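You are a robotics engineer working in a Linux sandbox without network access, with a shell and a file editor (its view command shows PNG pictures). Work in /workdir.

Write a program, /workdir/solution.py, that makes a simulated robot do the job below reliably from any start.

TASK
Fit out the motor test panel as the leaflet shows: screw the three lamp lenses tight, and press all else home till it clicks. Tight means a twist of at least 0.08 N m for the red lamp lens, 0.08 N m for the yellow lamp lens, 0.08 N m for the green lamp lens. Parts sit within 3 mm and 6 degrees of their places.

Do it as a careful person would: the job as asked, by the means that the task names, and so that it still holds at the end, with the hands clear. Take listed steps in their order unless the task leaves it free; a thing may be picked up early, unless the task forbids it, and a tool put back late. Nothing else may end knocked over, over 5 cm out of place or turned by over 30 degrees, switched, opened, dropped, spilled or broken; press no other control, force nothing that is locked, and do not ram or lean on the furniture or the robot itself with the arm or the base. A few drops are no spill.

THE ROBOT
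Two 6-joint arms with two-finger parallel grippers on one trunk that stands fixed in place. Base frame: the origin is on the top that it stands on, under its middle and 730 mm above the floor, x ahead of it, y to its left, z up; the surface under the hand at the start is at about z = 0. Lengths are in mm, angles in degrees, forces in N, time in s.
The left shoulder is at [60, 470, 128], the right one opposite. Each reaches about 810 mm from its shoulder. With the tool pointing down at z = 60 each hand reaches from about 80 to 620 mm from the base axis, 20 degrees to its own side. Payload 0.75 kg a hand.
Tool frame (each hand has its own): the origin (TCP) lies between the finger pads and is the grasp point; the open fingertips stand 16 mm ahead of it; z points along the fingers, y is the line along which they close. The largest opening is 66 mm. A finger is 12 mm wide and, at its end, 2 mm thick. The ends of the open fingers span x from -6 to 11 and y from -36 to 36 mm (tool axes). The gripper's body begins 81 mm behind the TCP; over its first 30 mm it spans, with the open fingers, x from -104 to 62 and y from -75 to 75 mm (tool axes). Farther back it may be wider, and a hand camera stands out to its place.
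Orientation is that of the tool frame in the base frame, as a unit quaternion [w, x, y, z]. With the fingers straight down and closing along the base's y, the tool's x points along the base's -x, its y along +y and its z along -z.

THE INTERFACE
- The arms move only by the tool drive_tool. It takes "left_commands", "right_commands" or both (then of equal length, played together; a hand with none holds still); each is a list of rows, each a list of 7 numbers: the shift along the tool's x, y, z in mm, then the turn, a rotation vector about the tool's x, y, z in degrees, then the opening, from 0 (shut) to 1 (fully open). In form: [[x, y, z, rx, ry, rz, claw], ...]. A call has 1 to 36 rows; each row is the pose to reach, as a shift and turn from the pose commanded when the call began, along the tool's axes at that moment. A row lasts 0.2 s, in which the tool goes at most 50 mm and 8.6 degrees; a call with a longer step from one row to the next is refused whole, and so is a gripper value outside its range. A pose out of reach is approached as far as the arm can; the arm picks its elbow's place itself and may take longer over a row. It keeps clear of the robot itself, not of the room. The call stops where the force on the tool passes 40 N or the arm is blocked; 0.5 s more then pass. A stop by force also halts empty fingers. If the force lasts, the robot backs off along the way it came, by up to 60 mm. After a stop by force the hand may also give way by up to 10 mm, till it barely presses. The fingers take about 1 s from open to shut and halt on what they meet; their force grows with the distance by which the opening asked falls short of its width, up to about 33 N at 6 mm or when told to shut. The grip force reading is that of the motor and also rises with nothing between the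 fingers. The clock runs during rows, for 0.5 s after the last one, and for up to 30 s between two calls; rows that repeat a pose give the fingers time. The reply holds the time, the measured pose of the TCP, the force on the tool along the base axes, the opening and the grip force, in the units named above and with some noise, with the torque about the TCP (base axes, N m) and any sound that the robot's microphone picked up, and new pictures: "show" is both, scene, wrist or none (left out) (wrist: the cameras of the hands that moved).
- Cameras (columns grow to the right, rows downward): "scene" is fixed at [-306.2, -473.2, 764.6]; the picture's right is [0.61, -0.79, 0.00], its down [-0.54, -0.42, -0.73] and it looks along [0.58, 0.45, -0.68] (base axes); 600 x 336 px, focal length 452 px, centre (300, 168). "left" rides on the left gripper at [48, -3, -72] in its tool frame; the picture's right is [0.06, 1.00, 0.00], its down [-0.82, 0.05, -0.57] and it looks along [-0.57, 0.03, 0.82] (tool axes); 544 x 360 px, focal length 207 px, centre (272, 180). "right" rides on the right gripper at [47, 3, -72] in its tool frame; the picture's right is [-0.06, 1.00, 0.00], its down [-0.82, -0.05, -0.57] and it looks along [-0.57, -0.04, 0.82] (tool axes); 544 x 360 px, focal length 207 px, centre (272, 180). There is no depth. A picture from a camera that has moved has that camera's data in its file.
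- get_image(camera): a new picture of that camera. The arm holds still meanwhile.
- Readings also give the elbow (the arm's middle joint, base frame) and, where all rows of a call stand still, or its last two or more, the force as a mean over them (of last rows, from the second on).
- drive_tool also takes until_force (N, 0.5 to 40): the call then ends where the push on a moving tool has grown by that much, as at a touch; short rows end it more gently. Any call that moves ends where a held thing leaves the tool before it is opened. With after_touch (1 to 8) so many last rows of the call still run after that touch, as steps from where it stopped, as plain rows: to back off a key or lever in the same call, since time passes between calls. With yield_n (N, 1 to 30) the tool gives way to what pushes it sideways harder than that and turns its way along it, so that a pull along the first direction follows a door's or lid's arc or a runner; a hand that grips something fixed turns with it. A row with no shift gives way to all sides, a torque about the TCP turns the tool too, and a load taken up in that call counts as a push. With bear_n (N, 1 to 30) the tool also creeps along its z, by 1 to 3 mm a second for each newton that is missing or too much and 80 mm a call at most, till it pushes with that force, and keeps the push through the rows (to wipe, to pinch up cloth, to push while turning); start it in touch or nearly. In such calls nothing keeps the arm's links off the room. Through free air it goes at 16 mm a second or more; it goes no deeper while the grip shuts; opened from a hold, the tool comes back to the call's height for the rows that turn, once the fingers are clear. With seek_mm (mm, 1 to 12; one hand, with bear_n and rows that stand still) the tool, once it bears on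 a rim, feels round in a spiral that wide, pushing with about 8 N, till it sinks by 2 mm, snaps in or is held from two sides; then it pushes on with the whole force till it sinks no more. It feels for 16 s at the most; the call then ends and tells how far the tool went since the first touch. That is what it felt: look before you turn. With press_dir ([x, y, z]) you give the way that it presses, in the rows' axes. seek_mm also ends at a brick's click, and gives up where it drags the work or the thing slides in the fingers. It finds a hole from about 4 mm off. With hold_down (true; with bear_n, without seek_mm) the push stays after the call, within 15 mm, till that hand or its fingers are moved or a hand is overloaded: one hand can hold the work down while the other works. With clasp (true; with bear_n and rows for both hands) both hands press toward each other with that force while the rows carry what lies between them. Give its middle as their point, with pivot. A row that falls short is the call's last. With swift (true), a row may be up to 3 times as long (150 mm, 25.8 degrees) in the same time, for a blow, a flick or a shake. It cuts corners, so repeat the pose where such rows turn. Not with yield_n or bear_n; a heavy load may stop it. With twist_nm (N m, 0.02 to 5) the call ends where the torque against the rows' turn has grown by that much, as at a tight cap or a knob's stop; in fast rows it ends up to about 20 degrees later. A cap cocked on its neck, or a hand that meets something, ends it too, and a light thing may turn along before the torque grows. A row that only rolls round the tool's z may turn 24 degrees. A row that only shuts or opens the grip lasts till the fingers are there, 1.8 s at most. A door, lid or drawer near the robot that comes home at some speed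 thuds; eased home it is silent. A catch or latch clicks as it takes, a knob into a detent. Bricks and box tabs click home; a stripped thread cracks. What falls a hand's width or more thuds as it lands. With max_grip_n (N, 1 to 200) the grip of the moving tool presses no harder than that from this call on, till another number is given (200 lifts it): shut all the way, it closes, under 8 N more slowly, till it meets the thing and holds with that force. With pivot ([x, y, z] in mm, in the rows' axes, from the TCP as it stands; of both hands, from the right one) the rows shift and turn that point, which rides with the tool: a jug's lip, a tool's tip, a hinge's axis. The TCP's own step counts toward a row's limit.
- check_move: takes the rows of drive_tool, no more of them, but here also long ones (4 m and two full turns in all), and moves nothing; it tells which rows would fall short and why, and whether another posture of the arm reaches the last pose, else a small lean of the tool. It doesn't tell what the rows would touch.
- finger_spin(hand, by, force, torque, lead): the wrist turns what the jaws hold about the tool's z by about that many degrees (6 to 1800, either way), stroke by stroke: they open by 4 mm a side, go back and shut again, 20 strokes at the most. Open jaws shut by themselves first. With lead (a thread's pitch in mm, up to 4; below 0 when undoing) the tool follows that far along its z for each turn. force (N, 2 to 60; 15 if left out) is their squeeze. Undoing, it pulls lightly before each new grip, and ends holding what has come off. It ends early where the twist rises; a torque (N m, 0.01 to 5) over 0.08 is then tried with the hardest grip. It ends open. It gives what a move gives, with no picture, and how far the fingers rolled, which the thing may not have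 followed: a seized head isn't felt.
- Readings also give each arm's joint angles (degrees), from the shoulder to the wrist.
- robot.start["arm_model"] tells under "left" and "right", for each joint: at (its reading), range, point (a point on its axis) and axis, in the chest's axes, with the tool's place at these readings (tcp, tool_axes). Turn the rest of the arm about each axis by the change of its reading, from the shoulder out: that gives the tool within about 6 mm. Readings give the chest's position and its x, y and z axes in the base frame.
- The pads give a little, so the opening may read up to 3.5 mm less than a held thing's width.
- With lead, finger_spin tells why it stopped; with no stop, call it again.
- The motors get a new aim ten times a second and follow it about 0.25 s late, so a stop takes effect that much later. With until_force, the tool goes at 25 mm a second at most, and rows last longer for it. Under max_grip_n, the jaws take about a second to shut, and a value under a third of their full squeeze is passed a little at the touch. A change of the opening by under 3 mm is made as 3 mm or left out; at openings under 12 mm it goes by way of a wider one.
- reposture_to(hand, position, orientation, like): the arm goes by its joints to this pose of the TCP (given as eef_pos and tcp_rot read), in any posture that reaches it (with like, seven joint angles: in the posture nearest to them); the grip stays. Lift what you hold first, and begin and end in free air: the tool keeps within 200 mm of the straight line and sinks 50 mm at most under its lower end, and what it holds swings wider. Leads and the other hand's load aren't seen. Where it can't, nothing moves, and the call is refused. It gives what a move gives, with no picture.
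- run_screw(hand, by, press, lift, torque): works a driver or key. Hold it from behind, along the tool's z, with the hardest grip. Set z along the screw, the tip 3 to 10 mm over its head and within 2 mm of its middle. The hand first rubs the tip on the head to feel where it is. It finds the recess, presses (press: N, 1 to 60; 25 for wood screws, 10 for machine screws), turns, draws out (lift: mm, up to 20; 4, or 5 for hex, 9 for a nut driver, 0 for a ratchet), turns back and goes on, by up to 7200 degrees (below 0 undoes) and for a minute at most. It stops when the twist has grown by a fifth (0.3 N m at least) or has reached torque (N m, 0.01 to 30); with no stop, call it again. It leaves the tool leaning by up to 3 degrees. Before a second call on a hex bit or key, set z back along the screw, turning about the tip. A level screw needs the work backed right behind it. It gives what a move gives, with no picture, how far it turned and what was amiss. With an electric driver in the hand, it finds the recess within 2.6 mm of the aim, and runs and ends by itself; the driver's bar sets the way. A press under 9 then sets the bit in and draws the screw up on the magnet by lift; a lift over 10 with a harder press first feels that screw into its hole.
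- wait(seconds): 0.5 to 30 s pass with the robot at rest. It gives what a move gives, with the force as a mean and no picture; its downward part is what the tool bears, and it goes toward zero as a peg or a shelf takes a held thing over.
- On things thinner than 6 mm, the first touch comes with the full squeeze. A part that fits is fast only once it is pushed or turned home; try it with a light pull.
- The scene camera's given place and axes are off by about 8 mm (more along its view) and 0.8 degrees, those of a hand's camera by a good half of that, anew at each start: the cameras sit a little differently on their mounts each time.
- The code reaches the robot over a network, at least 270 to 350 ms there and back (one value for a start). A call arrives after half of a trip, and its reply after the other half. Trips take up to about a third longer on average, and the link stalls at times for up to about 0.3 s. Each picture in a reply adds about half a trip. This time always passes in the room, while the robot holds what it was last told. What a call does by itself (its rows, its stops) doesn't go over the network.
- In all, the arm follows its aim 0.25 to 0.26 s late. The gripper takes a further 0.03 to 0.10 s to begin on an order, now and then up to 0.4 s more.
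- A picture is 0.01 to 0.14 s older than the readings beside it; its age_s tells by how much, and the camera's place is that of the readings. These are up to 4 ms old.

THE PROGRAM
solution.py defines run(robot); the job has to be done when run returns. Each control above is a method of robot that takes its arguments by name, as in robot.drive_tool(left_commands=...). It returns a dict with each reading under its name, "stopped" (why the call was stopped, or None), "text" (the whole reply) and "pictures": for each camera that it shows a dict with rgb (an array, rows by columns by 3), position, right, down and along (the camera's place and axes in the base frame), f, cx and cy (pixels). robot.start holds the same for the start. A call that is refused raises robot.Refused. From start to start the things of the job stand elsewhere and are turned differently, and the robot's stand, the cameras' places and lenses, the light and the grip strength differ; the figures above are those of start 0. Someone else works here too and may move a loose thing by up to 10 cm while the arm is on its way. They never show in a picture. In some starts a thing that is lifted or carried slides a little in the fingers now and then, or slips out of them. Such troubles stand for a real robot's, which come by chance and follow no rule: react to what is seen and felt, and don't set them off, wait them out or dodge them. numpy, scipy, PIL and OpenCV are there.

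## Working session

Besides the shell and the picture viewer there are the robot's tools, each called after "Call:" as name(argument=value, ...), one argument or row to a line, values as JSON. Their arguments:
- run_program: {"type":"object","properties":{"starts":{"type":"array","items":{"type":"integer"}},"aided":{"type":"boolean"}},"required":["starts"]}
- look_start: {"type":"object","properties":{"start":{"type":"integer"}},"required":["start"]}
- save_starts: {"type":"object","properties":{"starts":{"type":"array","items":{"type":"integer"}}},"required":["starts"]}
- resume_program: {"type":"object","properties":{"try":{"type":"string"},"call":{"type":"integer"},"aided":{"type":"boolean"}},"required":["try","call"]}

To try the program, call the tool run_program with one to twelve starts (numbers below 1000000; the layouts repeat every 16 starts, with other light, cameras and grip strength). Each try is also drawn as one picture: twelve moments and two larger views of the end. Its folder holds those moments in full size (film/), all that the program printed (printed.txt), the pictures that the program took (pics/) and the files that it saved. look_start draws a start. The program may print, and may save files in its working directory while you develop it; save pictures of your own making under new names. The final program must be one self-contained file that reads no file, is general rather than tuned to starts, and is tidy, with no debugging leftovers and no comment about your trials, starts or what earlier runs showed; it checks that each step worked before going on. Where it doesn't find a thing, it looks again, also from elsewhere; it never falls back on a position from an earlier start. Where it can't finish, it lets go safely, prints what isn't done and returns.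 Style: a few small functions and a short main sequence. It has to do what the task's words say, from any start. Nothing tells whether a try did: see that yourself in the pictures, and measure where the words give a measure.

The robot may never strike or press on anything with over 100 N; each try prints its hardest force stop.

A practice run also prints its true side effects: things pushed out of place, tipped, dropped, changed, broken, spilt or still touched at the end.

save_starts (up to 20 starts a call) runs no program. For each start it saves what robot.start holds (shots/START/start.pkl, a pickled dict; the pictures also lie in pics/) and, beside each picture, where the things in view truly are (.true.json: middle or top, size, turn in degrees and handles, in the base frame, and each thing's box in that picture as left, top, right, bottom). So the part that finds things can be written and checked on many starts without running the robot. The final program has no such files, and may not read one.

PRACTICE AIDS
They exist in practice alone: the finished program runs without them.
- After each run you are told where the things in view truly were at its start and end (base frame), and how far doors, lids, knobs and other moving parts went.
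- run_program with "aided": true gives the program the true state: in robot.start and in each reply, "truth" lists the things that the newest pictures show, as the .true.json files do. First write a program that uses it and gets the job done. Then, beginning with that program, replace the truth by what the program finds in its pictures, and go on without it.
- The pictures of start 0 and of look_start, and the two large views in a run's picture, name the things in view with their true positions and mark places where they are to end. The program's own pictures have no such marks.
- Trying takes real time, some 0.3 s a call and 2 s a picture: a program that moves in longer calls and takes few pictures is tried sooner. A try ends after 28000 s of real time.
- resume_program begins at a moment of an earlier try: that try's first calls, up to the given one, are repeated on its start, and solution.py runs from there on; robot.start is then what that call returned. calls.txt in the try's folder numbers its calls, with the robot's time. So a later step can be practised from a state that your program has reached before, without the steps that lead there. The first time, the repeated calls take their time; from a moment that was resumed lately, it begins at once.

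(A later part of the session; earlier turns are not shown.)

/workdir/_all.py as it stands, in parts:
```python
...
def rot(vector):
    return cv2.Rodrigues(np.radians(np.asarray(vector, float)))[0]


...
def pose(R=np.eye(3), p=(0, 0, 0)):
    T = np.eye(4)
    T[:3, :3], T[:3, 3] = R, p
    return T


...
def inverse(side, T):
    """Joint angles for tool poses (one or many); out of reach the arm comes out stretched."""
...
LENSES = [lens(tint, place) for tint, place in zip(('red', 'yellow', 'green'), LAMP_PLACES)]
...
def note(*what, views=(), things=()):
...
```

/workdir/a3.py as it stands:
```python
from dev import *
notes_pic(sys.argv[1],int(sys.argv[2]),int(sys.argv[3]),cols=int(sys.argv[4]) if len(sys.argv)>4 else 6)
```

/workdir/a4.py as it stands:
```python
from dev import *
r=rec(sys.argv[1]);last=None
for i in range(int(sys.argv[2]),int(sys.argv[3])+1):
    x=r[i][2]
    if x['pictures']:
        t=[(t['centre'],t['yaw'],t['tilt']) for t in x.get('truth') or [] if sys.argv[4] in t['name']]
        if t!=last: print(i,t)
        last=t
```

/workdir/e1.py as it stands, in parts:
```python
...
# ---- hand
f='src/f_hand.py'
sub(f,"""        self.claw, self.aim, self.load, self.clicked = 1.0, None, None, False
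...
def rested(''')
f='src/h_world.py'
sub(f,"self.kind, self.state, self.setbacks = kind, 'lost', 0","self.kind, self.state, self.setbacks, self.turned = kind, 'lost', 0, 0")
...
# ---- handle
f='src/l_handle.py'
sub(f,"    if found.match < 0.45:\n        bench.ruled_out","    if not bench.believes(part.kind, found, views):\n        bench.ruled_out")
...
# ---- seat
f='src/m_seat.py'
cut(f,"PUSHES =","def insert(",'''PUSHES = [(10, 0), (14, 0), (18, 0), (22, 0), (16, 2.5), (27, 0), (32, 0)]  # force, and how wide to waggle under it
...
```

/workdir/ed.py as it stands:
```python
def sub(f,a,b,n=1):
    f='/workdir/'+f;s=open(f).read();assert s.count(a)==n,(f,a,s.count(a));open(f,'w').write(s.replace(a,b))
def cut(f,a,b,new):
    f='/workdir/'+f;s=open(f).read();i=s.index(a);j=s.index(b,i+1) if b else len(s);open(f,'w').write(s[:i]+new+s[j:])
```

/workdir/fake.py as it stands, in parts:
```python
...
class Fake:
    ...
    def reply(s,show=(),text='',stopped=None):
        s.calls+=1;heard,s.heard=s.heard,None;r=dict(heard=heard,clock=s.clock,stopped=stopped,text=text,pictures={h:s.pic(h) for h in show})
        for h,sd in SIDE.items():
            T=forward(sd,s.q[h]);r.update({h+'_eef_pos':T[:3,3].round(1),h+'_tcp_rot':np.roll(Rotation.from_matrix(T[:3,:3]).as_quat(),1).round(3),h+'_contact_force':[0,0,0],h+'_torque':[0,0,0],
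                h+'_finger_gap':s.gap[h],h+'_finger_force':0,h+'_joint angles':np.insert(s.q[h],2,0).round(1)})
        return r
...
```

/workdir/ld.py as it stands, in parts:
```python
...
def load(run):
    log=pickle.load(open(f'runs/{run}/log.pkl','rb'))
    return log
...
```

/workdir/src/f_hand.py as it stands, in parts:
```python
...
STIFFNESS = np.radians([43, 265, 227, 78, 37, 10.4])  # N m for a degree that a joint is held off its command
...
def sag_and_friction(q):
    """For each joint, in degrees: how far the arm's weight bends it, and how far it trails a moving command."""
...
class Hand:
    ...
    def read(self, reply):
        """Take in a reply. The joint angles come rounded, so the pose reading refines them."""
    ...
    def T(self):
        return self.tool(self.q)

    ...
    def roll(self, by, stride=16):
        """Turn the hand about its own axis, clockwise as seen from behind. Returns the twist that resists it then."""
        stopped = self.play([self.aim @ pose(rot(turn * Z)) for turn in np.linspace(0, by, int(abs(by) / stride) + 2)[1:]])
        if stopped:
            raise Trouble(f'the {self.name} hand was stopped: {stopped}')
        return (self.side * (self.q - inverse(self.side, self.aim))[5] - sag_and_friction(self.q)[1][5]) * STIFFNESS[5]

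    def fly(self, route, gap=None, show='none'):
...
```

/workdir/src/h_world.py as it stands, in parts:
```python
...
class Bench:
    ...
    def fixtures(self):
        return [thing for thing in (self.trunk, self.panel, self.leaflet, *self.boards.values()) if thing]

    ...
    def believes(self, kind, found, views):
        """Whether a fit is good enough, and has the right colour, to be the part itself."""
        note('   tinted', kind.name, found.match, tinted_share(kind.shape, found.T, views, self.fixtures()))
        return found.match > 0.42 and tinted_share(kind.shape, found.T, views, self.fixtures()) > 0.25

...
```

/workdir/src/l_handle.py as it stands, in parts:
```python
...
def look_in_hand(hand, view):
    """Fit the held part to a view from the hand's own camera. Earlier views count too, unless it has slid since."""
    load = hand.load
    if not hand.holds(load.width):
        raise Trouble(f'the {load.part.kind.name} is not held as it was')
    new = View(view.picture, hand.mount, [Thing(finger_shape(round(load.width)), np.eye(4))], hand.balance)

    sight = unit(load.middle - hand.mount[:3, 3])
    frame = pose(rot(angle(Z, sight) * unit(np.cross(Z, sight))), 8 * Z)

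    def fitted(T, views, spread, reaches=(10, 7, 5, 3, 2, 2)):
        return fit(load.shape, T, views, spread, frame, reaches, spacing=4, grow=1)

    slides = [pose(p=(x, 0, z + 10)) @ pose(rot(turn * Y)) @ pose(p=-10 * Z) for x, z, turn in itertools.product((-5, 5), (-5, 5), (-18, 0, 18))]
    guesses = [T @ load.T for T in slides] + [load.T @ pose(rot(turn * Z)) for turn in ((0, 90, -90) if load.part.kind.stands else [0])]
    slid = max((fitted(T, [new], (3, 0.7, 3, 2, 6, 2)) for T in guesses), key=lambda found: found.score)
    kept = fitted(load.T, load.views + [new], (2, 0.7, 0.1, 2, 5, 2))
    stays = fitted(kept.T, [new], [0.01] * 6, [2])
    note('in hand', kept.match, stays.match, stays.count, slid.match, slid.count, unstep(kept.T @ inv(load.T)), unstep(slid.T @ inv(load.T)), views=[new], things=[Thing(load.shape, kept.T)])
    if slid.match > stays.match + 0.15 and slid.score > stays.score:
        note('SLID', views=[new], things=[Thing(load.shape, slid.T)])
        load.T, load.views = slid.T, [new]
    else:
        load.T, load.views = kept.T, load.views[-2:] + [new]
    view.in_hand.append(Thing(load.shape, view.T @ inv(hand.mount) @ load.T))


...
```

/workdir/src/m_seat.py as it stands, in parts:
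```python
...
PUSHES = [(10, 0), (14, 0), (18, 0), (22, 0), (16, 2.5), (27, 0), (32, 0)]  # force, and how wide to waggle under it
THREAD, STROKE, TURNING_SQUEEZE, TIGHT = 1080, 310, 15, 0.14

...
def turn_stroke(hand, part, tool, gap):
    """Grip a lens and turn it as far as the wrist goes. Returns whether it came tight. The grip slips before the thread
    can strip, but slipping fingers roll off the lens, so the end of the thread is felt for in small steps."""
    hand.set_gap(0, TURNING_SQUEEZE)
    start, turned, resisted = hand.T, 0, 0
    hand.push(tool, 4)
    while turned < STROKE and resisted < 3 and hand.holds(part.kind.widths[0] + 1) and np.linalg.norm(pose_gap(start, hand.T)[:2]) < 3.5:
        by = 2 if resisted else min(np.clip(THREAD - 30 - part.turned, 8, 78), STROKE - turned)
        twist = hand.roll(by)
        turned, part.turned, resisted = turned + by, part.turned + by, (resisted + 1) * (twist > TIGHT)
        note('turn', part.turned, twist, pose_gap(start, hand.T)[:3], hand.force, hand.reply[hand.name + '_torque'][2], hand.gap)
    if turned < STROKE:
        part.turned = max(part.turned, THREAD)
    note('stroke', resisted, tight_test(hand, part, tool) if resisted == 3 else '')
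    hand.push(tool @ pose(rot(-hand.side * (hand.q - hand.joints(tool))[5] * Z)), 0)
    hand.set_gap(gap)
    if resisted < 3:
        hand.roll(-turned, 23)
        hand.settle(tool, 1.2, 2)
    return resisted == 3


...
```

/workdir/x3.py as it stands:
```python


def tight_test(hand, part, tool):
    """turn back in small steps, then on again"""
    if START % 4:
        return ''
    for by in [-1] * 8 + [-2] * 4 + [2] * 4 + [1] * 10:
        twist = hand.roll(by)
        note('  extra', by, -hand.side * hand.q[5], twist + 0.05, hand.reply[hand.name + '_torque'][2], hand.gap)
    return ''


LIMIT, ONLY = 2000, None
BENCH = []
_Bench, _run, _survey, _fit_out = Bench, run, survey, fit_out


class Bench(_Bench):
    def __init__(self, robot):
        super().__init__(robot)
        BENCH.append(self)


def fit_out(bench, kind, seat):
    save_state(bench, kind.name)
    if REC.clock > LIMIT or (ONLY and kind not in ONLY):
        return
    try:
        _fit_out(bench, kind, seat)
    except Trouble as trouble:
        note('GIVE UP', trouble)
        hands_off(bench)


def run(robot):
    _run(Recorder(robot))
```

```bash
cd /workdir; grep -h survey runs/010_start4*/notes.txt | cut -c1-100; grep -v " turn \|  extra\|stroke" runs/010_start42/notes.txt | awk '$1>=274' | cut -c1-170 | head -40; python3 a4.py 010_start42 252 272 green; python3 a3.py 010_start42 246 272
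```

```text
30 91s survey ['fuse', 'fuse'] [array([326.1 , 50.53, 0. , 0. , 0. , 0.14]), array([601.75, -50.48, 
30 89s survey [] [array([286.15, -50.26, 0. , 0. , 0. , 0. ]), array([563.72, -64.16, 0. , -0. , 0. 
30 88s survey ['fuse', 'fuse', 'fuse cover'] [array([329.98, 150.78, 0. , 0. , 0. , 0.24]), array([5
30 90s survey [] [array([331.49, 49.89, 0. , 0. , 0. , -0.12]), array([619.06, -29.06, 0. , 0. , 0. 
30 90s survey [] [array([332.39, 3.46, 0. , 0. , 0. , 0.19]), array([621.18, -85.72, 0. , 0. , 0. , 
30 91s survey ['black capacitor', 'fuse', 'fuse cover'] [array([278.41, 51.14, 0. , 0. , 0. , 0.21])
30 89s survey [] [array([335.02, 102.46, 0. , 0. , 0. , 0.28]), array([634.98, 26.42, 0. , -0. , 0. 
30 89s survey [] [array([332.92, 4.51, 0. , 0. , 0. , 0.58]), array([617.97, -84.24, 0. , -0. , 0. ,
274 557s seek green lamp lens [258.49 75.57 20. ] lost
277 568s find fuse 0.61 45 [351.48 266.09 44.31] 87.95
277 568s tinted fuse 0.61 0.00
277 568s find fuse 0.60 64 [316.29 266.84 43.34] 94.39
277 568s tinted fuse 0.60 0.00
277 568s find fuse 0.35 68 [334.59 192.54 43.97] 83.73
277 568s tinted fuse 0.35 0.16
277 568s find fuse 0.26 50 [348.76 238.12 43.32] 90.34
277 568s tinted fuse 0.26 0.00
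277 568s find fuse 0.18 73 [317.3 237.85 43.13] 88.04
277 568s tinted fuse 0.18 0.00
277 568s find fuse 0.18 69 [314.56 211.53 43.32] 90.32
277 568s tinted fuse 0.18 0.05
277 568s find fuse 0.15 70 [316.28 199.03 42.5 ] 89.21
277 568s tinted fuse 0.15 0.00
277 568s find green lamp lens 0.81 135 [294.91 41.16 45.49] 178.75
277 568s tinted green lamp lens 0.81 0.95
277 568s find fuse cover 0.36 129 [362.39 50.23 60.3 ] 1.41
277 568s tinted fuse cover 0.36 0.57
277 568s find fuse cover 0.35 254 [302.08 0.67 27.25] 32.33
277 568s tinted fuse cover 0.35 0.67
277 568s find fuse cover 0.26 228 [384.56 21.34 60.29] 11.44
277 568s tinted fuse cover 0.26 0.12
277 568s find fuse cover 0.25 132 [406.47 -130.61 28.58] 4.79
277 568s tinted fuse cover 0.25 0.14
277 568s find fuse cover 0.16 223 [323.38 -82.91 24.47] 3.31
277 568s tinted fuse cover 0.16 0.06
277 568s find fuse cover 0.16 362 [282.46 -2.08 57.82] 2.30
277 568s tinted fuse cover 0.16 0.49
277 568s find fuse cover 0.14 177 [247.85 195.03 58.31] 0.33
277 568s tinted fuse cover 0.14 0.12
277 568s find fuse cover 0.08 244 [296.56 -13.25 26.35] 2.78
277 568s tinted fuse cover 0.08 0.40
277 568s seek green lamp lens [310. 0. 20.] loose
280 581s locate green lamp lens 0.70 189 [294.88 41.32 45.2 ] 174.93 [-0.02 0.16 -0.29]
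280 581s tinted green lamp lens 0.70 0.92
280 581s take 5.28 right [289.8 42.66 56.15] 45.05 27 43.00
282 594s last look 0.70 110 [0.48 -0.96 -1.26]
284 598s at grip [0.17 -0.21 -1.11 -0.03 0.03 -0.26] [2.4 14.9 -0.2]
285 600s shut 25.70 27 [0.08 -0.13 -1.02 -0.01 0.03 -0.24] [1. 3.1 -0.4]
253 [([516.0, -234.0, 70.0], -78.0, 91)]
254 [([257.0, 76.0, 103.0], -167.0, 3)]
257 [([259.0, 74.0, 107.0], -122.0, 16)]
268 [([294.0, 40.0, 44.0], -116.0, 173)]
```

View /workdir/v/a.png

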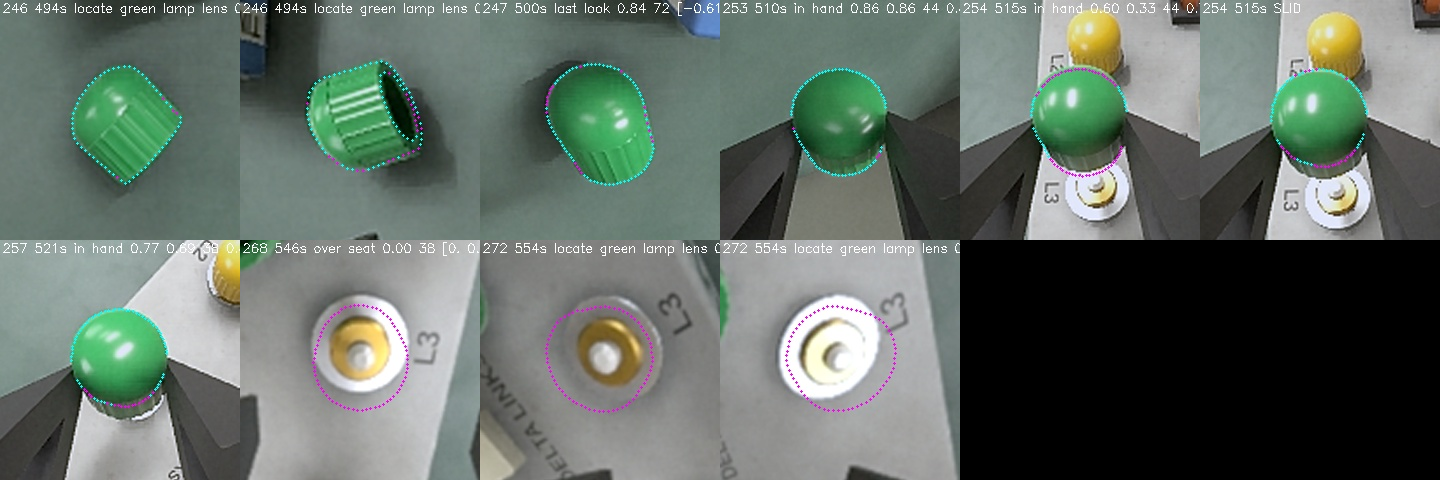

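```bash
cd /workdir; python3 - <<'E'
from ed import *
sub('src/l_handle.py',"""    slides = [pose(p=(x, 0, z + 10)) @ pose(rot(turn * Y)) @ pose(p=-10 * Z) for x, z, turn in itertools.product((-5, 5), (-5, 5), (-18, 0, 18))]
""","""    swing = 0 if load.part.kind in LENSES else 18  # a lens mirrors its surroundings, so its tilt can't be read from its outline
    slides = [pose(rot(turn * Y), (x, 0, z + 10)) @ pose(p=-10 * Z) for x, z, turn in itertools.product((-5, 5), (-5, 5), {-swing, 0, swing})]
""")
sub('src/l_handle.py',"(3, 0.7, 3, 2, 6, 2)","(3, 0.7, 3, 2, 1 + swing / 4, 2)")
sub('src/l_handle.py',"(2, 0.7, 0.1, 2, 5, 2)","(2, 0.7, 0.1, 2, 1 + swing / 4, 2)")
sub('src/h_world.py',"self.fixtures()) > 0.25","self.fixtures()) > 0.06")
sub('src/f_hand.py',"""        return (self.side * (self.q - inverse(self.side, self.aim))[5] - sag_and_friction(self.q)[1][5]) * STIFFNESS[5]
""","""        lag = self.side * (self.q - inverse(self.side, self.aim))[5] - sag_and_friction(self.q)[1][5]
        return (lag * STIFFNESS[5] - self.T[:3, 2] @ self.reply[self.name + '_torque']) / 2
""")
sub('src/f_hand.py',"Returns the twist that resists it then.","Returns the twist that resists it then:\n        the mean of the torque reading and of what the wrist's lag tells.")
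sub('src/m_seat.py',"1080, 310, 15, 0.14","1080, 310, 15, 0.16")
sub('src/m_seat.py',"by = 2 if resisted else","by = 4 if resisted else")
sub('src/m_seat.py',"(resisted + 1) * (twist > TIGHT)","resisted + (twist > TIGHT)")
sub('src/m_seat.py',"    note('stroke', resisted, tight_test(hand, part, tool) if resisted == 3 else '')\n","    note('stroke', resisted)\n")
s=open('x3.py').read()
open('x3.py','w').write('\n\n'+s[s.index('LIMIT, ONLY'):])
E
cat x3.py; ./build.sh x3.py
```

```text
LIMIT, ONLY = 2000, None
BENCH = []
_Bench, _run, _survey, _fit_out = Bench, run, survey, fit_out


class Bench(_Bench):
    def __init__(self, robot):
        super().__init__(robot)
        BENCH.append(self)


def fit_out(bench, kind, seat):
    save_state(bench, kind.name)
    if REC.clock > LIMIT or (ONLY and kind not in ONLY):
        return
    try:
        _fit_out(bench, kind, seat)
    except Trouble as trouble:
        note('GIVE UP', trouble)
        hands_off(bench)


def run(robot):
    _run(Recorder(robot))
1755 solution.py
```

Call:
run_program(
  starts=[56,57,58,59,60,61,62,63,48,50],
  aided=true,
)

```text
start 56: the program ran to its end; ended at 1604 s after 669 calls; force stops 2, the hardest at 40 N; side effects: none; picture: runs/011_start56/film.png
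truly, at the start (base frame, mm): cartridge fuse middle [265.0, 352.0, 19.0], turned -87.0 degrees; cartridge fuse middle [175.0, 358.0, 7.0], turned 7.0 degrees; cartridge fuse middle [326.0, 307.0, 16.0], turned 127.0 degrees; fuse cover middle [446.0, 390.0, 29.0], turned -20.0 degrees; black capacitor middle [421.0, 250.0, 27.0], turned -173.0 degrees; white capacitor middle [331.0, 558.0, 15.0], turned -79.0 degrees; link plug middle [430.0, -180.0, 16.0], turned -9.0 degrees; link plug middle [373.0, -272.0, 16.0], turned -126.0 degrees; link plug middle [243.0, -235.0, 16.0], turned 91.0 degrees; orange relay middle [441.0, -324.0, 26.0], turned -4.0 degrees; blue timer middle [301.0, -235.0, 26.0], turned -40.0 degrees; red lamp lens middle [343.0, -118.0, 17.0], turned 171.0 degrees; yellow lamp lens middle [433.0, -262.0, 22.0], turned -61.0 degrees; green lamp lens middle [206.0, -169.0, 13.0], turned 3.0 degrees; test panel middle [330.0, 50.0, 26.0], turned -90.0 degrees; relay board middle [335.0, -245.0, 10.0], turned -90.0 degrees
truly, at the end (base frame, mm): cartridge fuse middle [330.0, 124.0, 48.0], turned -90.0 degrees; cartridge fuse middle [330.0, 160.0, 48.0], turned -87.0 degrees; cartridge fuse middle [330.0, 88.0, 49.0], turned 90.0 degrees; fuse cover middle [330.0, 124.0, 54.0], turned 90.0 degrees; black capacitor middle [402.0, 155.0, 62.0], turned -129.0 degrees; white capacitor middle [402.0, 95.0, 58.0], turned 18.0 degrees; link plug middle [330.0, -20.0, 49.0], turned -90.0 degrees; link plug middle [330.0, -55.0, 49.0], turned -91.0 degrees; link plug middle [330.0, 15.0, 49.0], turned -90.0 degrees; orange relay middle [402.0, 15.0, 61.0], turned -90.0 degrees; blue timer middle [403.0, -50.0, 63.0], turned -90.0 degrees; red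 lamp lens middle [258.0, 125.0, 50.0], turned 140.0 degrees; yellow lamp lens middle [258.0, 50.0, 50.0], turned -8.0 degrees; green lamp lens middle [258.0, -25.0, 50.0], turned 43.0 degrees; fuse board middle [320.0, 351.0, 12.0], turned -86.0 degrees; relay board middle [334.0, -245.0, 10.0], turned -90.0 degrees
the fuse cover does not go in; trying again
the fuse cover does not go in; trying again
the fuse cover does not go in; trying again
the fuse cover is not where it was; trying again
All parts are home and the lenses are tight.

start 57: the program ran to its end; ended at 1305 s after 545 calls; force stops 0; side effects: none; picture: runs/011_start57/film.png
truly, at the start (base frame, mm): cartridge fuse middle [279.0, 156.0, 16.0], turned 39.0 degrees; cartridge fuse middle [407.0, 222.0, 7.0], turned 178.0 degrees; cartridge fuse middle [179.0, 219.0, 16.0], turned -160.0 degrees; fuse cover middle [341.0, 376.0, 31.0], turned -114.0 degrees; black capacitor middle [171.0, 333.0, 27.0], turned 150.0 degrees; white capacitor middle [319.0, 219.0, 24.0], turned -150.0 degrees; link plug middle [388.0, -211.0, 7.0], turned 95.0 degrees; link plug middle [216.0, -487.0, 12.0], turned -111.0 degrees; link plug middle [341.0, -233.0, 12.0], turned 90.0 degrees; orange relay middle [395.0, -433.0, 26.0], turned 17.0 degrees; blue timer middle [302.0, -499.0, 21.0], turned -68.0 degrees; red lamp lens middle [384.0, -369.0, 22.0], turned -176.0 degrees; yellow lamp lens middle [168.0, -262.0, 17.0], turned -76.0 degrees; green lamp lens middle [330.0, -397.0, 22.0], turned 162.0 degrees; test panel middle [280.0, -50.0, 26.0], turned -90.0 degrees; test panel leaflet middle [556.0, -63.0, 133.0], turned -95.0 degrees
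truly, at the end (base frame, mm): cartridge fuse middle [280.0, -12.0, 48.0], turned -90.0 degrees; cartridge fuse middle [280.0, 24.0, 48.0], turned 90.0 degrees; cartridge fuse middle [280.0, 60.0, 48.0], turned 90.0 degrees; fuse cover middle [280.0, 24.0, 54.0], turned 90.0 degrees; black capacitor middle [352.0, 55.0, 62.0], turned 57.0 degrees; white capacitor middle [352.0, -5.0, 58.0], turned -161.0 degrees; link plug middle [280.0, -120.0, 49.0], turned -91.0 degrees; link plug middle [280.0, -85.0, 49.0], turned -91.0 degrees; link plug middle [280.0, -155.0, 49.0], turned -91.0 degrees; orange relay middle [352.0, -85.0, 61.0], turned -90.0 degrees; blue timer middle [352.0, -150.0, 63.0], turned -90.0 degrees; red lamp lens middle [208.0, 25.0, 50.0], turned -120.0 degrees; yellow lamp lens middle [208.0, -50.0, 50.0], turned -24.0 degrees; green lamp lens middle [208.0, -125.0, 50.0], turned -113.0 degrees; relay board middle [289.0, -358.0, 10.0], turned -90.0 degrees; fuse board middle [276.0, 262.0, 12.0], turned -88.0 degrees
the fuse is not where it was; trying again
the fuse is not where it was; trying again
the fuse is not where it was; trying again
All parts are home and the lenses are tight.

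start 58: the program ran to its end; ended at 1355 s after 574 calls; force stops 1, the hardest at 40 N; side effects: none; picture: runs/011_start58/film.png
truly, at the start (base frame, mm): cartridge fuse middle [253.0, 438.0, 16.0], turned -95.0 degrees; cartridge fuse middle [219.0, 505.0, 16.0], turned -169.0 degrees; cartridge fuse middle [435.0, 574.0, 7.0], turned 32.0 degrees; fuse cover middle [355.0, 511.0, 31.0], turned -65.0 degrees; black capacitor middle [394.0, 363.0, 27.0], turned 158.0 degrees; white capacitor middle [197.0, 645.0, 15.0], turned -46.0 degrees; link plug middle [365.0, -259.0, 16.0], turned -105.0 degrees; link plug middle [324.0, -94.0, 16.0], turned 168.0 degrees; link plug middle [430.0, -135.0, 16.0], turned -61.0 degrees; orange relay middle [250.0, -215.0, 26.0], turned 2.0 degrees; blue timer middle [475.0, -192.0, 17.0], turned -109.0 degrees; red lamp lens middle [403.0, -15.0, 17.0], turned -89.0 degrees; yellow lamp lens middle [517.0, -41.0, 13.0], turned 96.0 degrees; relay board middle [335.0, -145.0, 10.0], turned -90.0 degrees; test panel leaflet middle [586.0, 212.0, 133.0], turned -90.0 degrees; fuse board middle [315.0, 457.0, 12.0], turned -86.0 degrees
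truly, at the end (base frame, mm): cartridge fuse middle [330.0, 188.0, 48.0], turned -90.0 degrees; fuse cover middle [330.0, 224.0, 54.0], turned -90.0 degrees; link plug middle [330.0, 115.0, 49.0], turned -90.0 degrees; link plug middle [330.0, 80.0, 49.0], turned -90.0 degrees; link plug middle [330.0, 45.0, 49.0], turned -90.0 degrees; orange relay middle [402.0, 114.0, 62.0], turned -90.0 degrees; blue timer middle [402.0, 49.0, 63.0], turned -90.0 degrees; red lamp lens middle [258.0, 225.0, 50.0], turned -104.0 degrees; yellow lamp lens middle [258.0, 150.0, 50.0], turned -10.0 degrees; green lamp lens middle [258.0, 75.0, 50.0], turned 148.0 degrees; fuse board middle [315.0, 457.0, 12.0], turned -86.0 degrees; test panel middle [330.0, 150.0, 26.0], turned -90.0 degrees; relay board middle [335.0, -145.0, 10.0], turned -90.0 degrees; test panel leaflet middle [586.0, 212.0, 133.0], turned -90.0 degrees
the fuse does not go in; trying again
the fuse does not go in; trying again
the fuse does not go in; trying again
All parts are home and the lenses are tight.

start 59: the program ran to its end; ended at 1213 s after 512 calls; force stops 0; side effects: none; picture: runs/011_start59/film.png
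truly, at the start (base frame, mm): cartridge fuse middle [288.0, 499.0, 7.0], turned -49.0 degrees; cartridge fuse middle [344.0, 398.0, 16.0], turned 176.0 degrees; cartridge fuse middle [233.0, 250.0, 16.0], turned 20.0 degrees; fuse cover middle [459.0, 408.0, 29.0], turned -139.0 degrees; black capacitor middle [514.0, 266.0, 18.0], turned 158.0 degrees; white capacitor middle [252.0, 429.0, 24.0], turned -1.0 degrees; link plug middle [338.0, -154.0, 16.0], turned 132.0 degrees; link plug middle [265.0, -372.0, 9.0], turned -90.0 degrees; link plug middle [310.0, -120.0, 9.0], turned 87.0 degrees; orange relay middle [255.0, -291.0, 26.0], turned -13.0 degrees; blue timer middle [435.0, -290.0, 26.0], turned -56.0 degrees; red lamp lens middle [254.0, -113.0, 13.0], turned 179.0 degrees; yellow lamp lens middle [465.0, -361.0, 13.0], turned -96.0 degrees; green lamp lens middle [146.0, -172.0, 13.0], turned 106.0 degrees; test panel middle [330.0, 50.0, 26.0], turned -90.0 degrees; relay board middle [335.0, -245.0, 10.0], turned -90.0 degrees
truly, at the end (base frame, mm): cartridge fuse middle [330.0, 88.0, 48.0], turned -90.0 degrees; cartridge fuse middle [329.0, 124.0, 48.0], turned 90.0 degrees; cartridge fuse middle [329.0, 160.0, 48.0], turned 90.0 degrees; fuse cover middle [330.0, 124.0, 54.0], turned 90.0 degrees; black capacitor middle [401.0, 156.0, 63.0], turned -37.0 degrees; white capacitor middle [402.0, 95.0, 58.0], turned -178.0 degrees; link plug middle [330.0, -20.0, 49.0], turned -90.0 degrees; link plug middle [330.0, -55.0, 49.0], turned -90.0 degrees; link plug middle [330.0, 15.0, 49.0], turned -90.0 degrees; orange relay middle [402.0, 15.0, 62.0], turned -90.0 degrees; blue timer middle [402.0, -50.0, 63.0], turned -90.0 degrees;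 red lamp lens middle [258.0, 125.0, 50.0], turned 146.0 degrees; yellow lamp lens middle [258.0, 50.0, 50.0], turned -26.0 degrees; green lamp lens middle [258.0, -25.0, 50.0], turned 143.0 degrees; fuse board middle [329.0, 341.0, 12.0], turned -93.0 degrees; relay board middle [335.0, -245.0, 10.0], turned -90.0 degrees
the fuse cover is not where it was; trying again
All parts are home and the lenses are tight.

start 60: the program ran to its end; ended at 1662 s after 692 calls; force stops 2, the hardest at 41 N; side effects: none; picture: runs/011_start60/film.png
truly, at the start (base frame, mm): cartridge fuse middle [226.0, 287.0, 16.0], turned 89.0 degrees; cartridge fuse middle [411.0, 151.0, 7.0], turned 79.0 degrees; cartridge fuse middle [405.0, 285.0, 16.0], turned -156.0 degrees; fuse cover middle [445.0, 422.0, 27.0], turned -68.0 degrees; black capacitor middle [233.0, 347.0, 27.0], turned 156.0 degrees; white capacitor middle [229.0, 213.0, 24.0], turned 73.0 degrees; link plug middle [381.0, -161.0, 11.0], turned 90.0 degrees; link plug middle [326.0, -199.0, 16.0], turned 107.0 degrees; link plug middle [216.0, -303.0, 9.0], turned 174.0 degrees; orange relay middle [245.0, -205.0, 26.0], turned 80.0 degrees; blue timer middle [476.0, -324.0, 17.0], turned -97.0 degrees; red lamp lens middle [285.0, -401.0, 22.0], turned -154.0 degrees; yellow lamp lens middle [233.0, -457.0, 12.0], turned 168.0 degrees; green lamp lens middle [355.0, -295.0, 22.0], turned 87.0 degrees; test panel middle [330.0, 0.0, 26.0], turned -90.0 degrees; relay board middle [335.0, -295.0, 10.0], turned -90.0 degrees
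truly, at the end (base frame, mm): cartridge fuse middle [329.0, 38.0, 48.0], turned 90.0 degrees; cartridge fuse middle [329.0, 110.0, 48.0], turned -90.0 degrees; cartridge fuse middle [329.0, 74.0, 48.0], turned -90.0 degrees; fuse cover middle [330.0, 74.0, 54.0], turned -90.0 degrees; black capacitor middle [401.0, 105.0, 62.0], turned 116.0 degrees; white capacitor middle [402.0, 45.0, 58.0], turned -175.0 degrees; link plug middle [330.0, -105.0, 49.0], turned -90.0 degrees; link plug middle [330.0, -35.0, 49.0], turned -90.0 degrees; link plug middle [330.0, -70.0, 49.0], turned -91.0 degrees; orange relay middle [402.0, -35.0, 61.0], turned -90.0 degrees; blue timer middle [402.0, -100.0, 63.0], turned -90.0 degrees; red lamp lens middle [258.0, 75.0, 50.0], turned -142.0 degrees; yellow lamp lens middle [258.0, 0.0, 50.0], turned -35.0 degrees; green lamp lens middle [258.0, -75.0, 50.0], turned 115.0 degrees; fuse board middle [335.0, 295.0, 12.0], turned -90.0 degrees; relay board middle [335.0, -295.0, 10.0], turned -90.0 degrees
the fuse does not click home; trying again
the fuse does not go in; trying again
the fuse does not go in; trying again
the fuse does not go in; trying again
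the fuse does not click home; trying again
All parts are home and the lenses are tight.

start 61: the program ran to its end; ended at 1364 s after 582 calls; force stops 0; side effects: none; picture: runs/011_start61/film.png
truly, at the start (base frame, mm): cartridge fuse middle [313.0, 479.0, 7.0], turned -74.0 degrees; cartridge fuse middle [155.0, 230.0, 12.0], turned -85.0 degrees; cartridge fuse middle [267.0, 233.0, 16.0], turned 145.0 degrees; fuse cover middle [345.0, 390.0, 31.0], turned -90.0 degrees; black capacitor middle [92.0, 319.0, 18.0], turned -29.0 degrees; white capacitor middle [455.0, 275.0, 15.0], turned -149.0 degrees; link plug middle [180.0, -386.0, 7.0], turned 100.0 degrees; link plug middle [269.0, -182.0, 16.0], turned -73.0 degrees; link plug middle [294.0, -264.0, 16.0], turned 152.0 degrees; orange relay middle [387.0, -118.0, 17.0], turned 80.0 degrees; blue timer middle [161.0, -214.0, 24.0], turned 177.0 degrees; red lamp lens middle [363.0, -449.0, 13.0], turned 175.0 degrees; yellow lamp lens middle [175.0, -274.0, 22.0], turned -55.0 degrees; green lamp lens middle [402.0, -277.0, 17.0], turned 77.0 degrees; relay board middle [280.0, -250.0, 10.0], turned -93.0 degrees; fuse board middle [285.0, 345.0, 12.0], turned -90.0 degrees
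truly, at the end (base frame, mm): cartridge fuse middle [282.0, 125.0, 48.0], turned -89.0 degrees; cartridge fuse middle [282.0, 89.0, 48.0], turned -89.0 degrees; cartridge fuse middle [281.0, 161.0, 48.0], turned 91.0 degrees; fuse cover middle [282.0, 125.0, 54.0], turned -89.0 degrees; black capacitor middle [353.0, 157.0, 63.0], turned 25.0 degrees; white capacitor middle [355.0, 97.0, 58.0], turned -66.0 degrees; link plug middle [285.0, -54.0, 49.0], turned -90.0 degrees; link plug middle [284.0, -19.0, 49.0], turned -89.0 degrees; link plug middle [284.0, 16.0, 49.0], turned -89.0 degrees; orange relay middle [355.0, 17.0, 61.0], turned -89.0 degrees; blue timer middle [356.0, -47.0, 63.0], turned -89.0 degrees; red lamp lens middle [210.0, 125.0, 50.0], turned 97.0 degrees; yellow lamp lens middle [211.0, 50.0, 50.0], turned -10.0 degrees; green lamp lens middle [212.0, -25.0, 50.0], turned 130.0 degrees; fuse board middle [285.0, 345.0, 12.0], turned -90.0 degrees; relay board middle [280.0, -250.0, 10.0], turned -93.0 degrees
the left hand was stopped: stopped in row 5 (left hand): the held thing left the tool; the commanded pose is now the measured one; trying again
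the right hand finds no free way; trying again
the right hand was stopped: a pose is out of reach; trying again
the right hand was stopped: a pose is out of reach; trying again
All parts are home and the lenses are tight.

start 62: the program ran to its end; ended at 1665 s after 704 calls; force stops 1, the hardest at 40 N; side effects: none; picture: runs/011_start62/film.png
truly, at the start (base frame, mm): cartridge fuse middle [297.0, 287.0, 16.0], turned -167.0 degrees; cartridge fuse middle [253.0, 489.0, 16.0], turned -155.0 degrees; cartridge fuse middle [243.0, 325.0, 16.0], turned 151.0 degrees; fuse cover middle [442.0, 407.0, 31.0], turned 172.0 degrees; black capacitor middle [390.0, 484.0, 27.0], turned -68.0 degrees; white capacitor middle [333.0, 486.0, 24.0], turned -27.0 degrees; link plug middle [250.0, -253.0, 16.0], turned -83.0 degrees; link plug middle [458.0, -153.0, 9.0], turned 21.0 degrees; orange relay middle [475.0, -297.0, 21.0], turned -31.0 degrees; blue timer middle [465.0, -208.0, 22.0], turned 0.0 degrees; red lamp lens middle [209.0, -78.0, 13.0], turned 1.0 degrees; yellow lamp lens middle [354.0, -150.0, 22.0], turned -149.0 degrees; green lamp lens middle [332.0, -225.0, 22.0], turned -99.0 degrees; relay board middle [335.0, -195.0, 10.0], turned -90.0 degrees; test panel middle [330.0, 100.0, 26.0], turned -90.0 degrees; test panel leaflet middle [627.0, 23.0, 133.0], turned -89.0 degrees
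truly, at the end (base frame, mm): cartridge fuse middle [330.0, 138.0, 48.0], turned 90.0 degrees; fuse cover middle [330.0, 174.0, 54.0], turned 90.0 degrees; white capacitor middle [402.0, 145.0, 58.0], turned -169.0 degrees; link plug middle [330.0, 65.0, 49.0], turned 90.0 degrees; link plug middle [330.0, 30.0, 49.0], turned -91.0 degrees; link plug middle [203.0, -304.0, 15.0], turned -160.0 degrees; orange relay middle [402.0, 64.0, 62.0], turned -90.0 degrees; blue timer middle [402.0, -1.0, 63.0], turned -90.0 degrees; red lamp lens middle [258.0, 175.0, 50.0], turned 13.0 degrees; yellow lamp lens middle [258.0, 100.0, 50.0], turned -119.0 degrees; green lamp lens middle [258.0, 25.0, 50.0], turned -124.0 degrees; fuse board middle [347.0, 392.0, 12.0], turned -91.0 degrees; relay board middle [335.0, -195.0, 10.0], turned -90.0 degrees; test panel middle [330.0, 100.0, 26.0], turned -90.0 degrees
All parts are home and the lenses are tight.

start 63: the program ran to its end; ended at 1255 s after 533 calls; force stops 0; side effects: none; picture: runs/011_start63/film.png
truly, at the start (base frame, mm): cartridge fuse middle [325.0, 304.0, 16.0], turned -170.0 degrees; cartridge fuse middle [197.0, 302.0, 7.0], turned 123.0 degrees; cartridge fuse middle [215.0, 355.0, 13.0], turned -75.0 degrees; fuse cover middle [460.0, 381.0, 29.0], turned -1.0 degrees; black capacitor middle [279.0, 375.0, 27.0], turned -163.0 degrees; white capacitor middle [497.0, 319.0, 15.0], turned 9.0 degrees; link plug middle [359.0, -227.0, 16.0], turned 130.0 degrees; link plug middle [399.0, -332.0, 16.0], turned -96.0 degrees; link plug middle [456.0, -333.0, 9.0], turned -7.0 degrees; orange relay middle [319.0, -315.0, 26.0], turned -100.0 degrees; blue timer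 middle [240.0, -205.0, 26.0], turned 85.0 degrees; red lamp lens middle [234.0, -370.0, 22.0], turned -70.0 degrees; yellow lamp lens middle [154.0, -266.0, 13.0], turned -110.0 degrees; green lamp lens middle [303.0, -226.0, 22.0], turned 141.0 degrees; relay board middle [335.0, -295.0, 10.0], turned -90.0 degrees; test panel middle [330.0, 0.0, 26.0], turned -90.0 degrees
truly, at the end (base frame, mm): cartridge fuse middle [330.0, 110.0, 48.0], turned -90.0 degrees; cartridge fuse middle [330.0, 38.0, 48.0], turned 90.0 degrees; cartridge fuse middle [330.0, 74.0, 48.0], turned -90.0 degrees; fuse cover middle [330.0, 74.0, 54.0], turned -90.0 degrees; black capacitor middle [402.0, 105.0, 62.0], turned 51.0 degrees; white capacitor middle [402.0, 45.0, 58.0], turned 40.0 degrees; link plug middle [330.0, -105.0, 49.0], turned -90.0 degrees; link plug middle [330.0, -35.0, 49.0], turned -91.0 degrees; link plug middle [330.0, -70.0, 49.0], turned -90.0 degrees; orange relay middle [402.0, -36.0, 61.0], turned -90.0 degrees; blue timer middle [402.0, -100.0, 63.0], turned -90.0 degrees; red lamp lens middle [258.0, 75.0, 50.0], turned 5.0 degrees; yellow lamp lens middle [258.0, 0.0, 50.0], turned -75.0 degrees; green lamp lens middle [258.0, -75.0, 50.0], turned 122.0 degrees; fuse board middle [335.0, 303.0, 12.0], turned -90.0 degrees; relay board middle [335.0, -295.0, 10.0], turned -90.0 degrees
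there is no way to grip the link plug; trying again
there is no way to grip the link plug; trying again
there is no way to grip the link plug; trying again
there is no way to grip the link plug; trying again
there is no way to grip the link plug; trying again
there is no way to grip the link plug; trying again
there is no way to grip the link plug; trying again
there is no way to grip the link plug; trying again
there is no way to grip the link plug; trying again
there is no way to grip the link plug; trying again
All parts are home and the lenses are tight.

start 48: the program ran to its end; ended at 1325 s after 536 calls; force stops 0; side effects: none; picture: runs/011_start48/film.png
truly, at the start (base frame, mm): cartridge fuse middle [344.0, 235.0, 16.0], turned 83.0 degrees; cartridge fuse middle [148.0, 327.0, 7.0], turned 131.0 degrees; cartridge fuse middle [187.0, 240.0, 16.0], turned -121.0 degrees; fuse cover middle [353.0, 449.0, 31.0], turned -66.0 degrees; black capacitor middle [371.0, 285.0, 27.0], turned 117.0 degrees; white capacitor middle [239.0, 378.0, 24.0], turned -97.0 degrees; link plug middle [282.0, -387.0, 7.0], turned 142.0 degrees; link plug middle [223.0, -183.0, 16.0], turned -107.0 degrees; link plug middle [186.0, -239.0, 16.0], turned 98.0 degrees; orange relay middle [189.0, -327.0, 26.0], turned -92.0 degrees; blue timer middle [389.0, -355.0, 26.0], turned -57.0 degrees; red lamp lens middle [275.0, -183.0, 22.0], turned 15.0 degrees; yellow lamp lens middle [321.0, -104.0, 13.0], turned -2.0 degrees; green lamp lens middle [217.0, -379.0, 13.0], turned 146.0 degrees; test panel middle [280.0, 50.0, 26.0], turned -90.0 degrees; relay board middle [285.0, -245.0, 10.0], turned -90.0 degrees
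truly, at the end (base frame, mm): cartridge fuse middle [280.0, 124.0, 49.0], turned 90.0 degrees; cartridge fuse middle [280.0, 160.0, 48.0], turned 90.0 degrees; cartridge fuse middle [279.0, 88.0, 49.0], turned -90.0 degrees; fuse cover middle [280.0, 124.0, 54.0], turned -90.0 degrees; black capacitor middle [352.0, 155.0, 62.0], turned -107.0 degrees; white capacitor middle [352.0, 95.0, 58.0], turned 179.0 degrees; link plug middle [280.0, -20.0, 49.0], turned -89.0 degrees; link plug middle [280.0, -55.0, 49.0], turned -88.0 degrees; link plug middle [280.0, 15.0, 49.0], turned -90.0 degrees; orange relay middle [352.0, 14.0, 62.0], turned -90.0 degrees; blue timer middle [352.0, -51.0, 63.0], turned -90.0 degrees; red lamp lens middle [208.0, 125.0, 50.0], turned 24.0 degrees; yellow lamp lens middle [208.0, 50.0, 50.0], turned 173.0 degrees; green lamp lens middle [208.0, -25.0, 50.0], turned 129.0 degrees; fuse board middle [285.0, 345.0, 12.0], turned -90.0 degrees; relay board middle [285.0, -245.0, 10.0], turned -90.0 degrees
All parts are home and the lenses are tight.

start 50: the program ran to its end; ended at 1860 s after 761 calls; force stops 4, the hardest at 40 N; side effects: none; picture: runs/011_start50/film.png
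truly, at the start (base frame, mm): cartridge fuse middle [191.0, 395.0, 7.0], turned -12.0 degrees; cartridge fuse middle [225.0, 421.0, 16.0], turned 5.0 degrees; cartridge fuse middle [391.0, 301.0, 16.0], turned 11.0 degrees; fuse cover middle [328.0, 425.0, 31.0], turned 108.0 degrees; black capacitor middle [332.0, 238.0, 27.0], turned 16.0 degrees; white capacitor middle [446.0, 445.0, 20.0], turned 54.0 degrees; link plug middle [293.0, -381.0, 7.0], turned -99.0 degrees; link plug middle [211.0, -184.0, 16.0], turned -160.0 degrees; link plug middle [143.0, -208.0, 7.0], turned 163.0 degrees; orange relay middle [420.0, -321.0, 22.0], turned 26.0 degrees; blue timer middle [128.0, -313.0, 17.0], turned -168.0 degrees; red lamp lens middle [270.0, -158.0, 22.0], turned -132.0 degrees; yellow lamp lens middle [415.0, -257.0, 13.0], turned -107.0 degrees; green lamp lens middle [204.0, -376.0, 13.0], turned 58.0 degrees; relay board middle [285.0, -245.0, 10.0], turned -90.0 degrees; test panel middle [280.0, 50.0, 26.0], turned -90.0 degrees
truly, at the end (base frame, mm): cartridge fuse middle [272.0, 152.0, 48.0], turned 89.0 degrees; cartridge fuse middle [271.0, 80.0, 48.0], turned 89.0 degrees; fuse cover middle [272.0, 116.0, 54.0], turned 89.0 degrees; black capacitor middle [344.0, 146.0, 62.0], turned 57.0 degrees; white capacitor middle [344.0, 86.0, 58.0], turned -160.0 degrees; link plug middle [271.0, 7.0, 49.0], turned -92.0 degrees; link plug middle [269.0, -63.0, 49.0], turned -91.0 degrees; link plug middle [270.0, -28.0, 49.0], turned -91.0 degrees; orange relay middle [342.0, 6.0, 62.0], turned -91.0 degrees; blue timer middle [341.0, -59.0, 63.0], turned -91.0 degrees; red lamp lens middle [200.0, 118.0, 50.0], turned -115.0 degrees; yellow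 lamp lens middle [199.0, 43.0, 50.0], turned -48.0 degrees; green lamp lens middle [198.0, -32.0, 50.0], turned 50.0 degrees; fuse board middle [318.0, 350.0, 12.0], turned -88.0 degrees; relay board middle [282.0, -245.0, 10.0], turned -91.0 degrees
the orange relay does not go in; trying again
the orange relay has slid in the fingers; trying again
the blue timer is not where it was; trying again
the fuse does not click home; trying again
the fuse does not go in; trying again
the fuse does not go in; trying again
the fuse does not go in; trying again
the fuse has slid in the fingers; trying again
the left hand was stopped: a pose is out of reach; trying again
the green lamp lens is not in its socket; trying again
the left hand was stopped: stopped in row 6 (left hand): the held thing left the tool; the commanded pose is now the measured one; trying again
the left hand was stopped: stopped in row 7 (left hand): the force on the tool passed its limit at 40 N (the readings are from after the stop); the commanded pose is now the measured one; trying again
the green lamp lens is not held as it was; trying again
the left hand was stopped: stopped in row 6 (left hand): the held thing left the tool; the commanded pose is now the measured one; trying again
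the left hand was stopped: stopped in row 6 (left hand): the held thing left the tool; the commanded pose is now the measured one; trying again
the right hand was stopped: stopped in row 6 (right hand): the force on the tool passed its limit at 40 N (the readings are from after the stop); the commanded pose is now the measured one; trying again
the right hand was stopped: stopped in row 3 (right hand): the force on the tool passed its limit at 40 N (the readings are from after the stop); the commanded pose is now the measured one; trying again
the right hand was stopped: stopped in row 5 (right hand): the held thing left the tool; the commanded pose is now the measured one; trying again
the right hand was stopped: stopped in row 5 (right hand): the held thing left the tool; the commanded pose is now the measured one; trying again
All parts are home and the lenses are tight.
```

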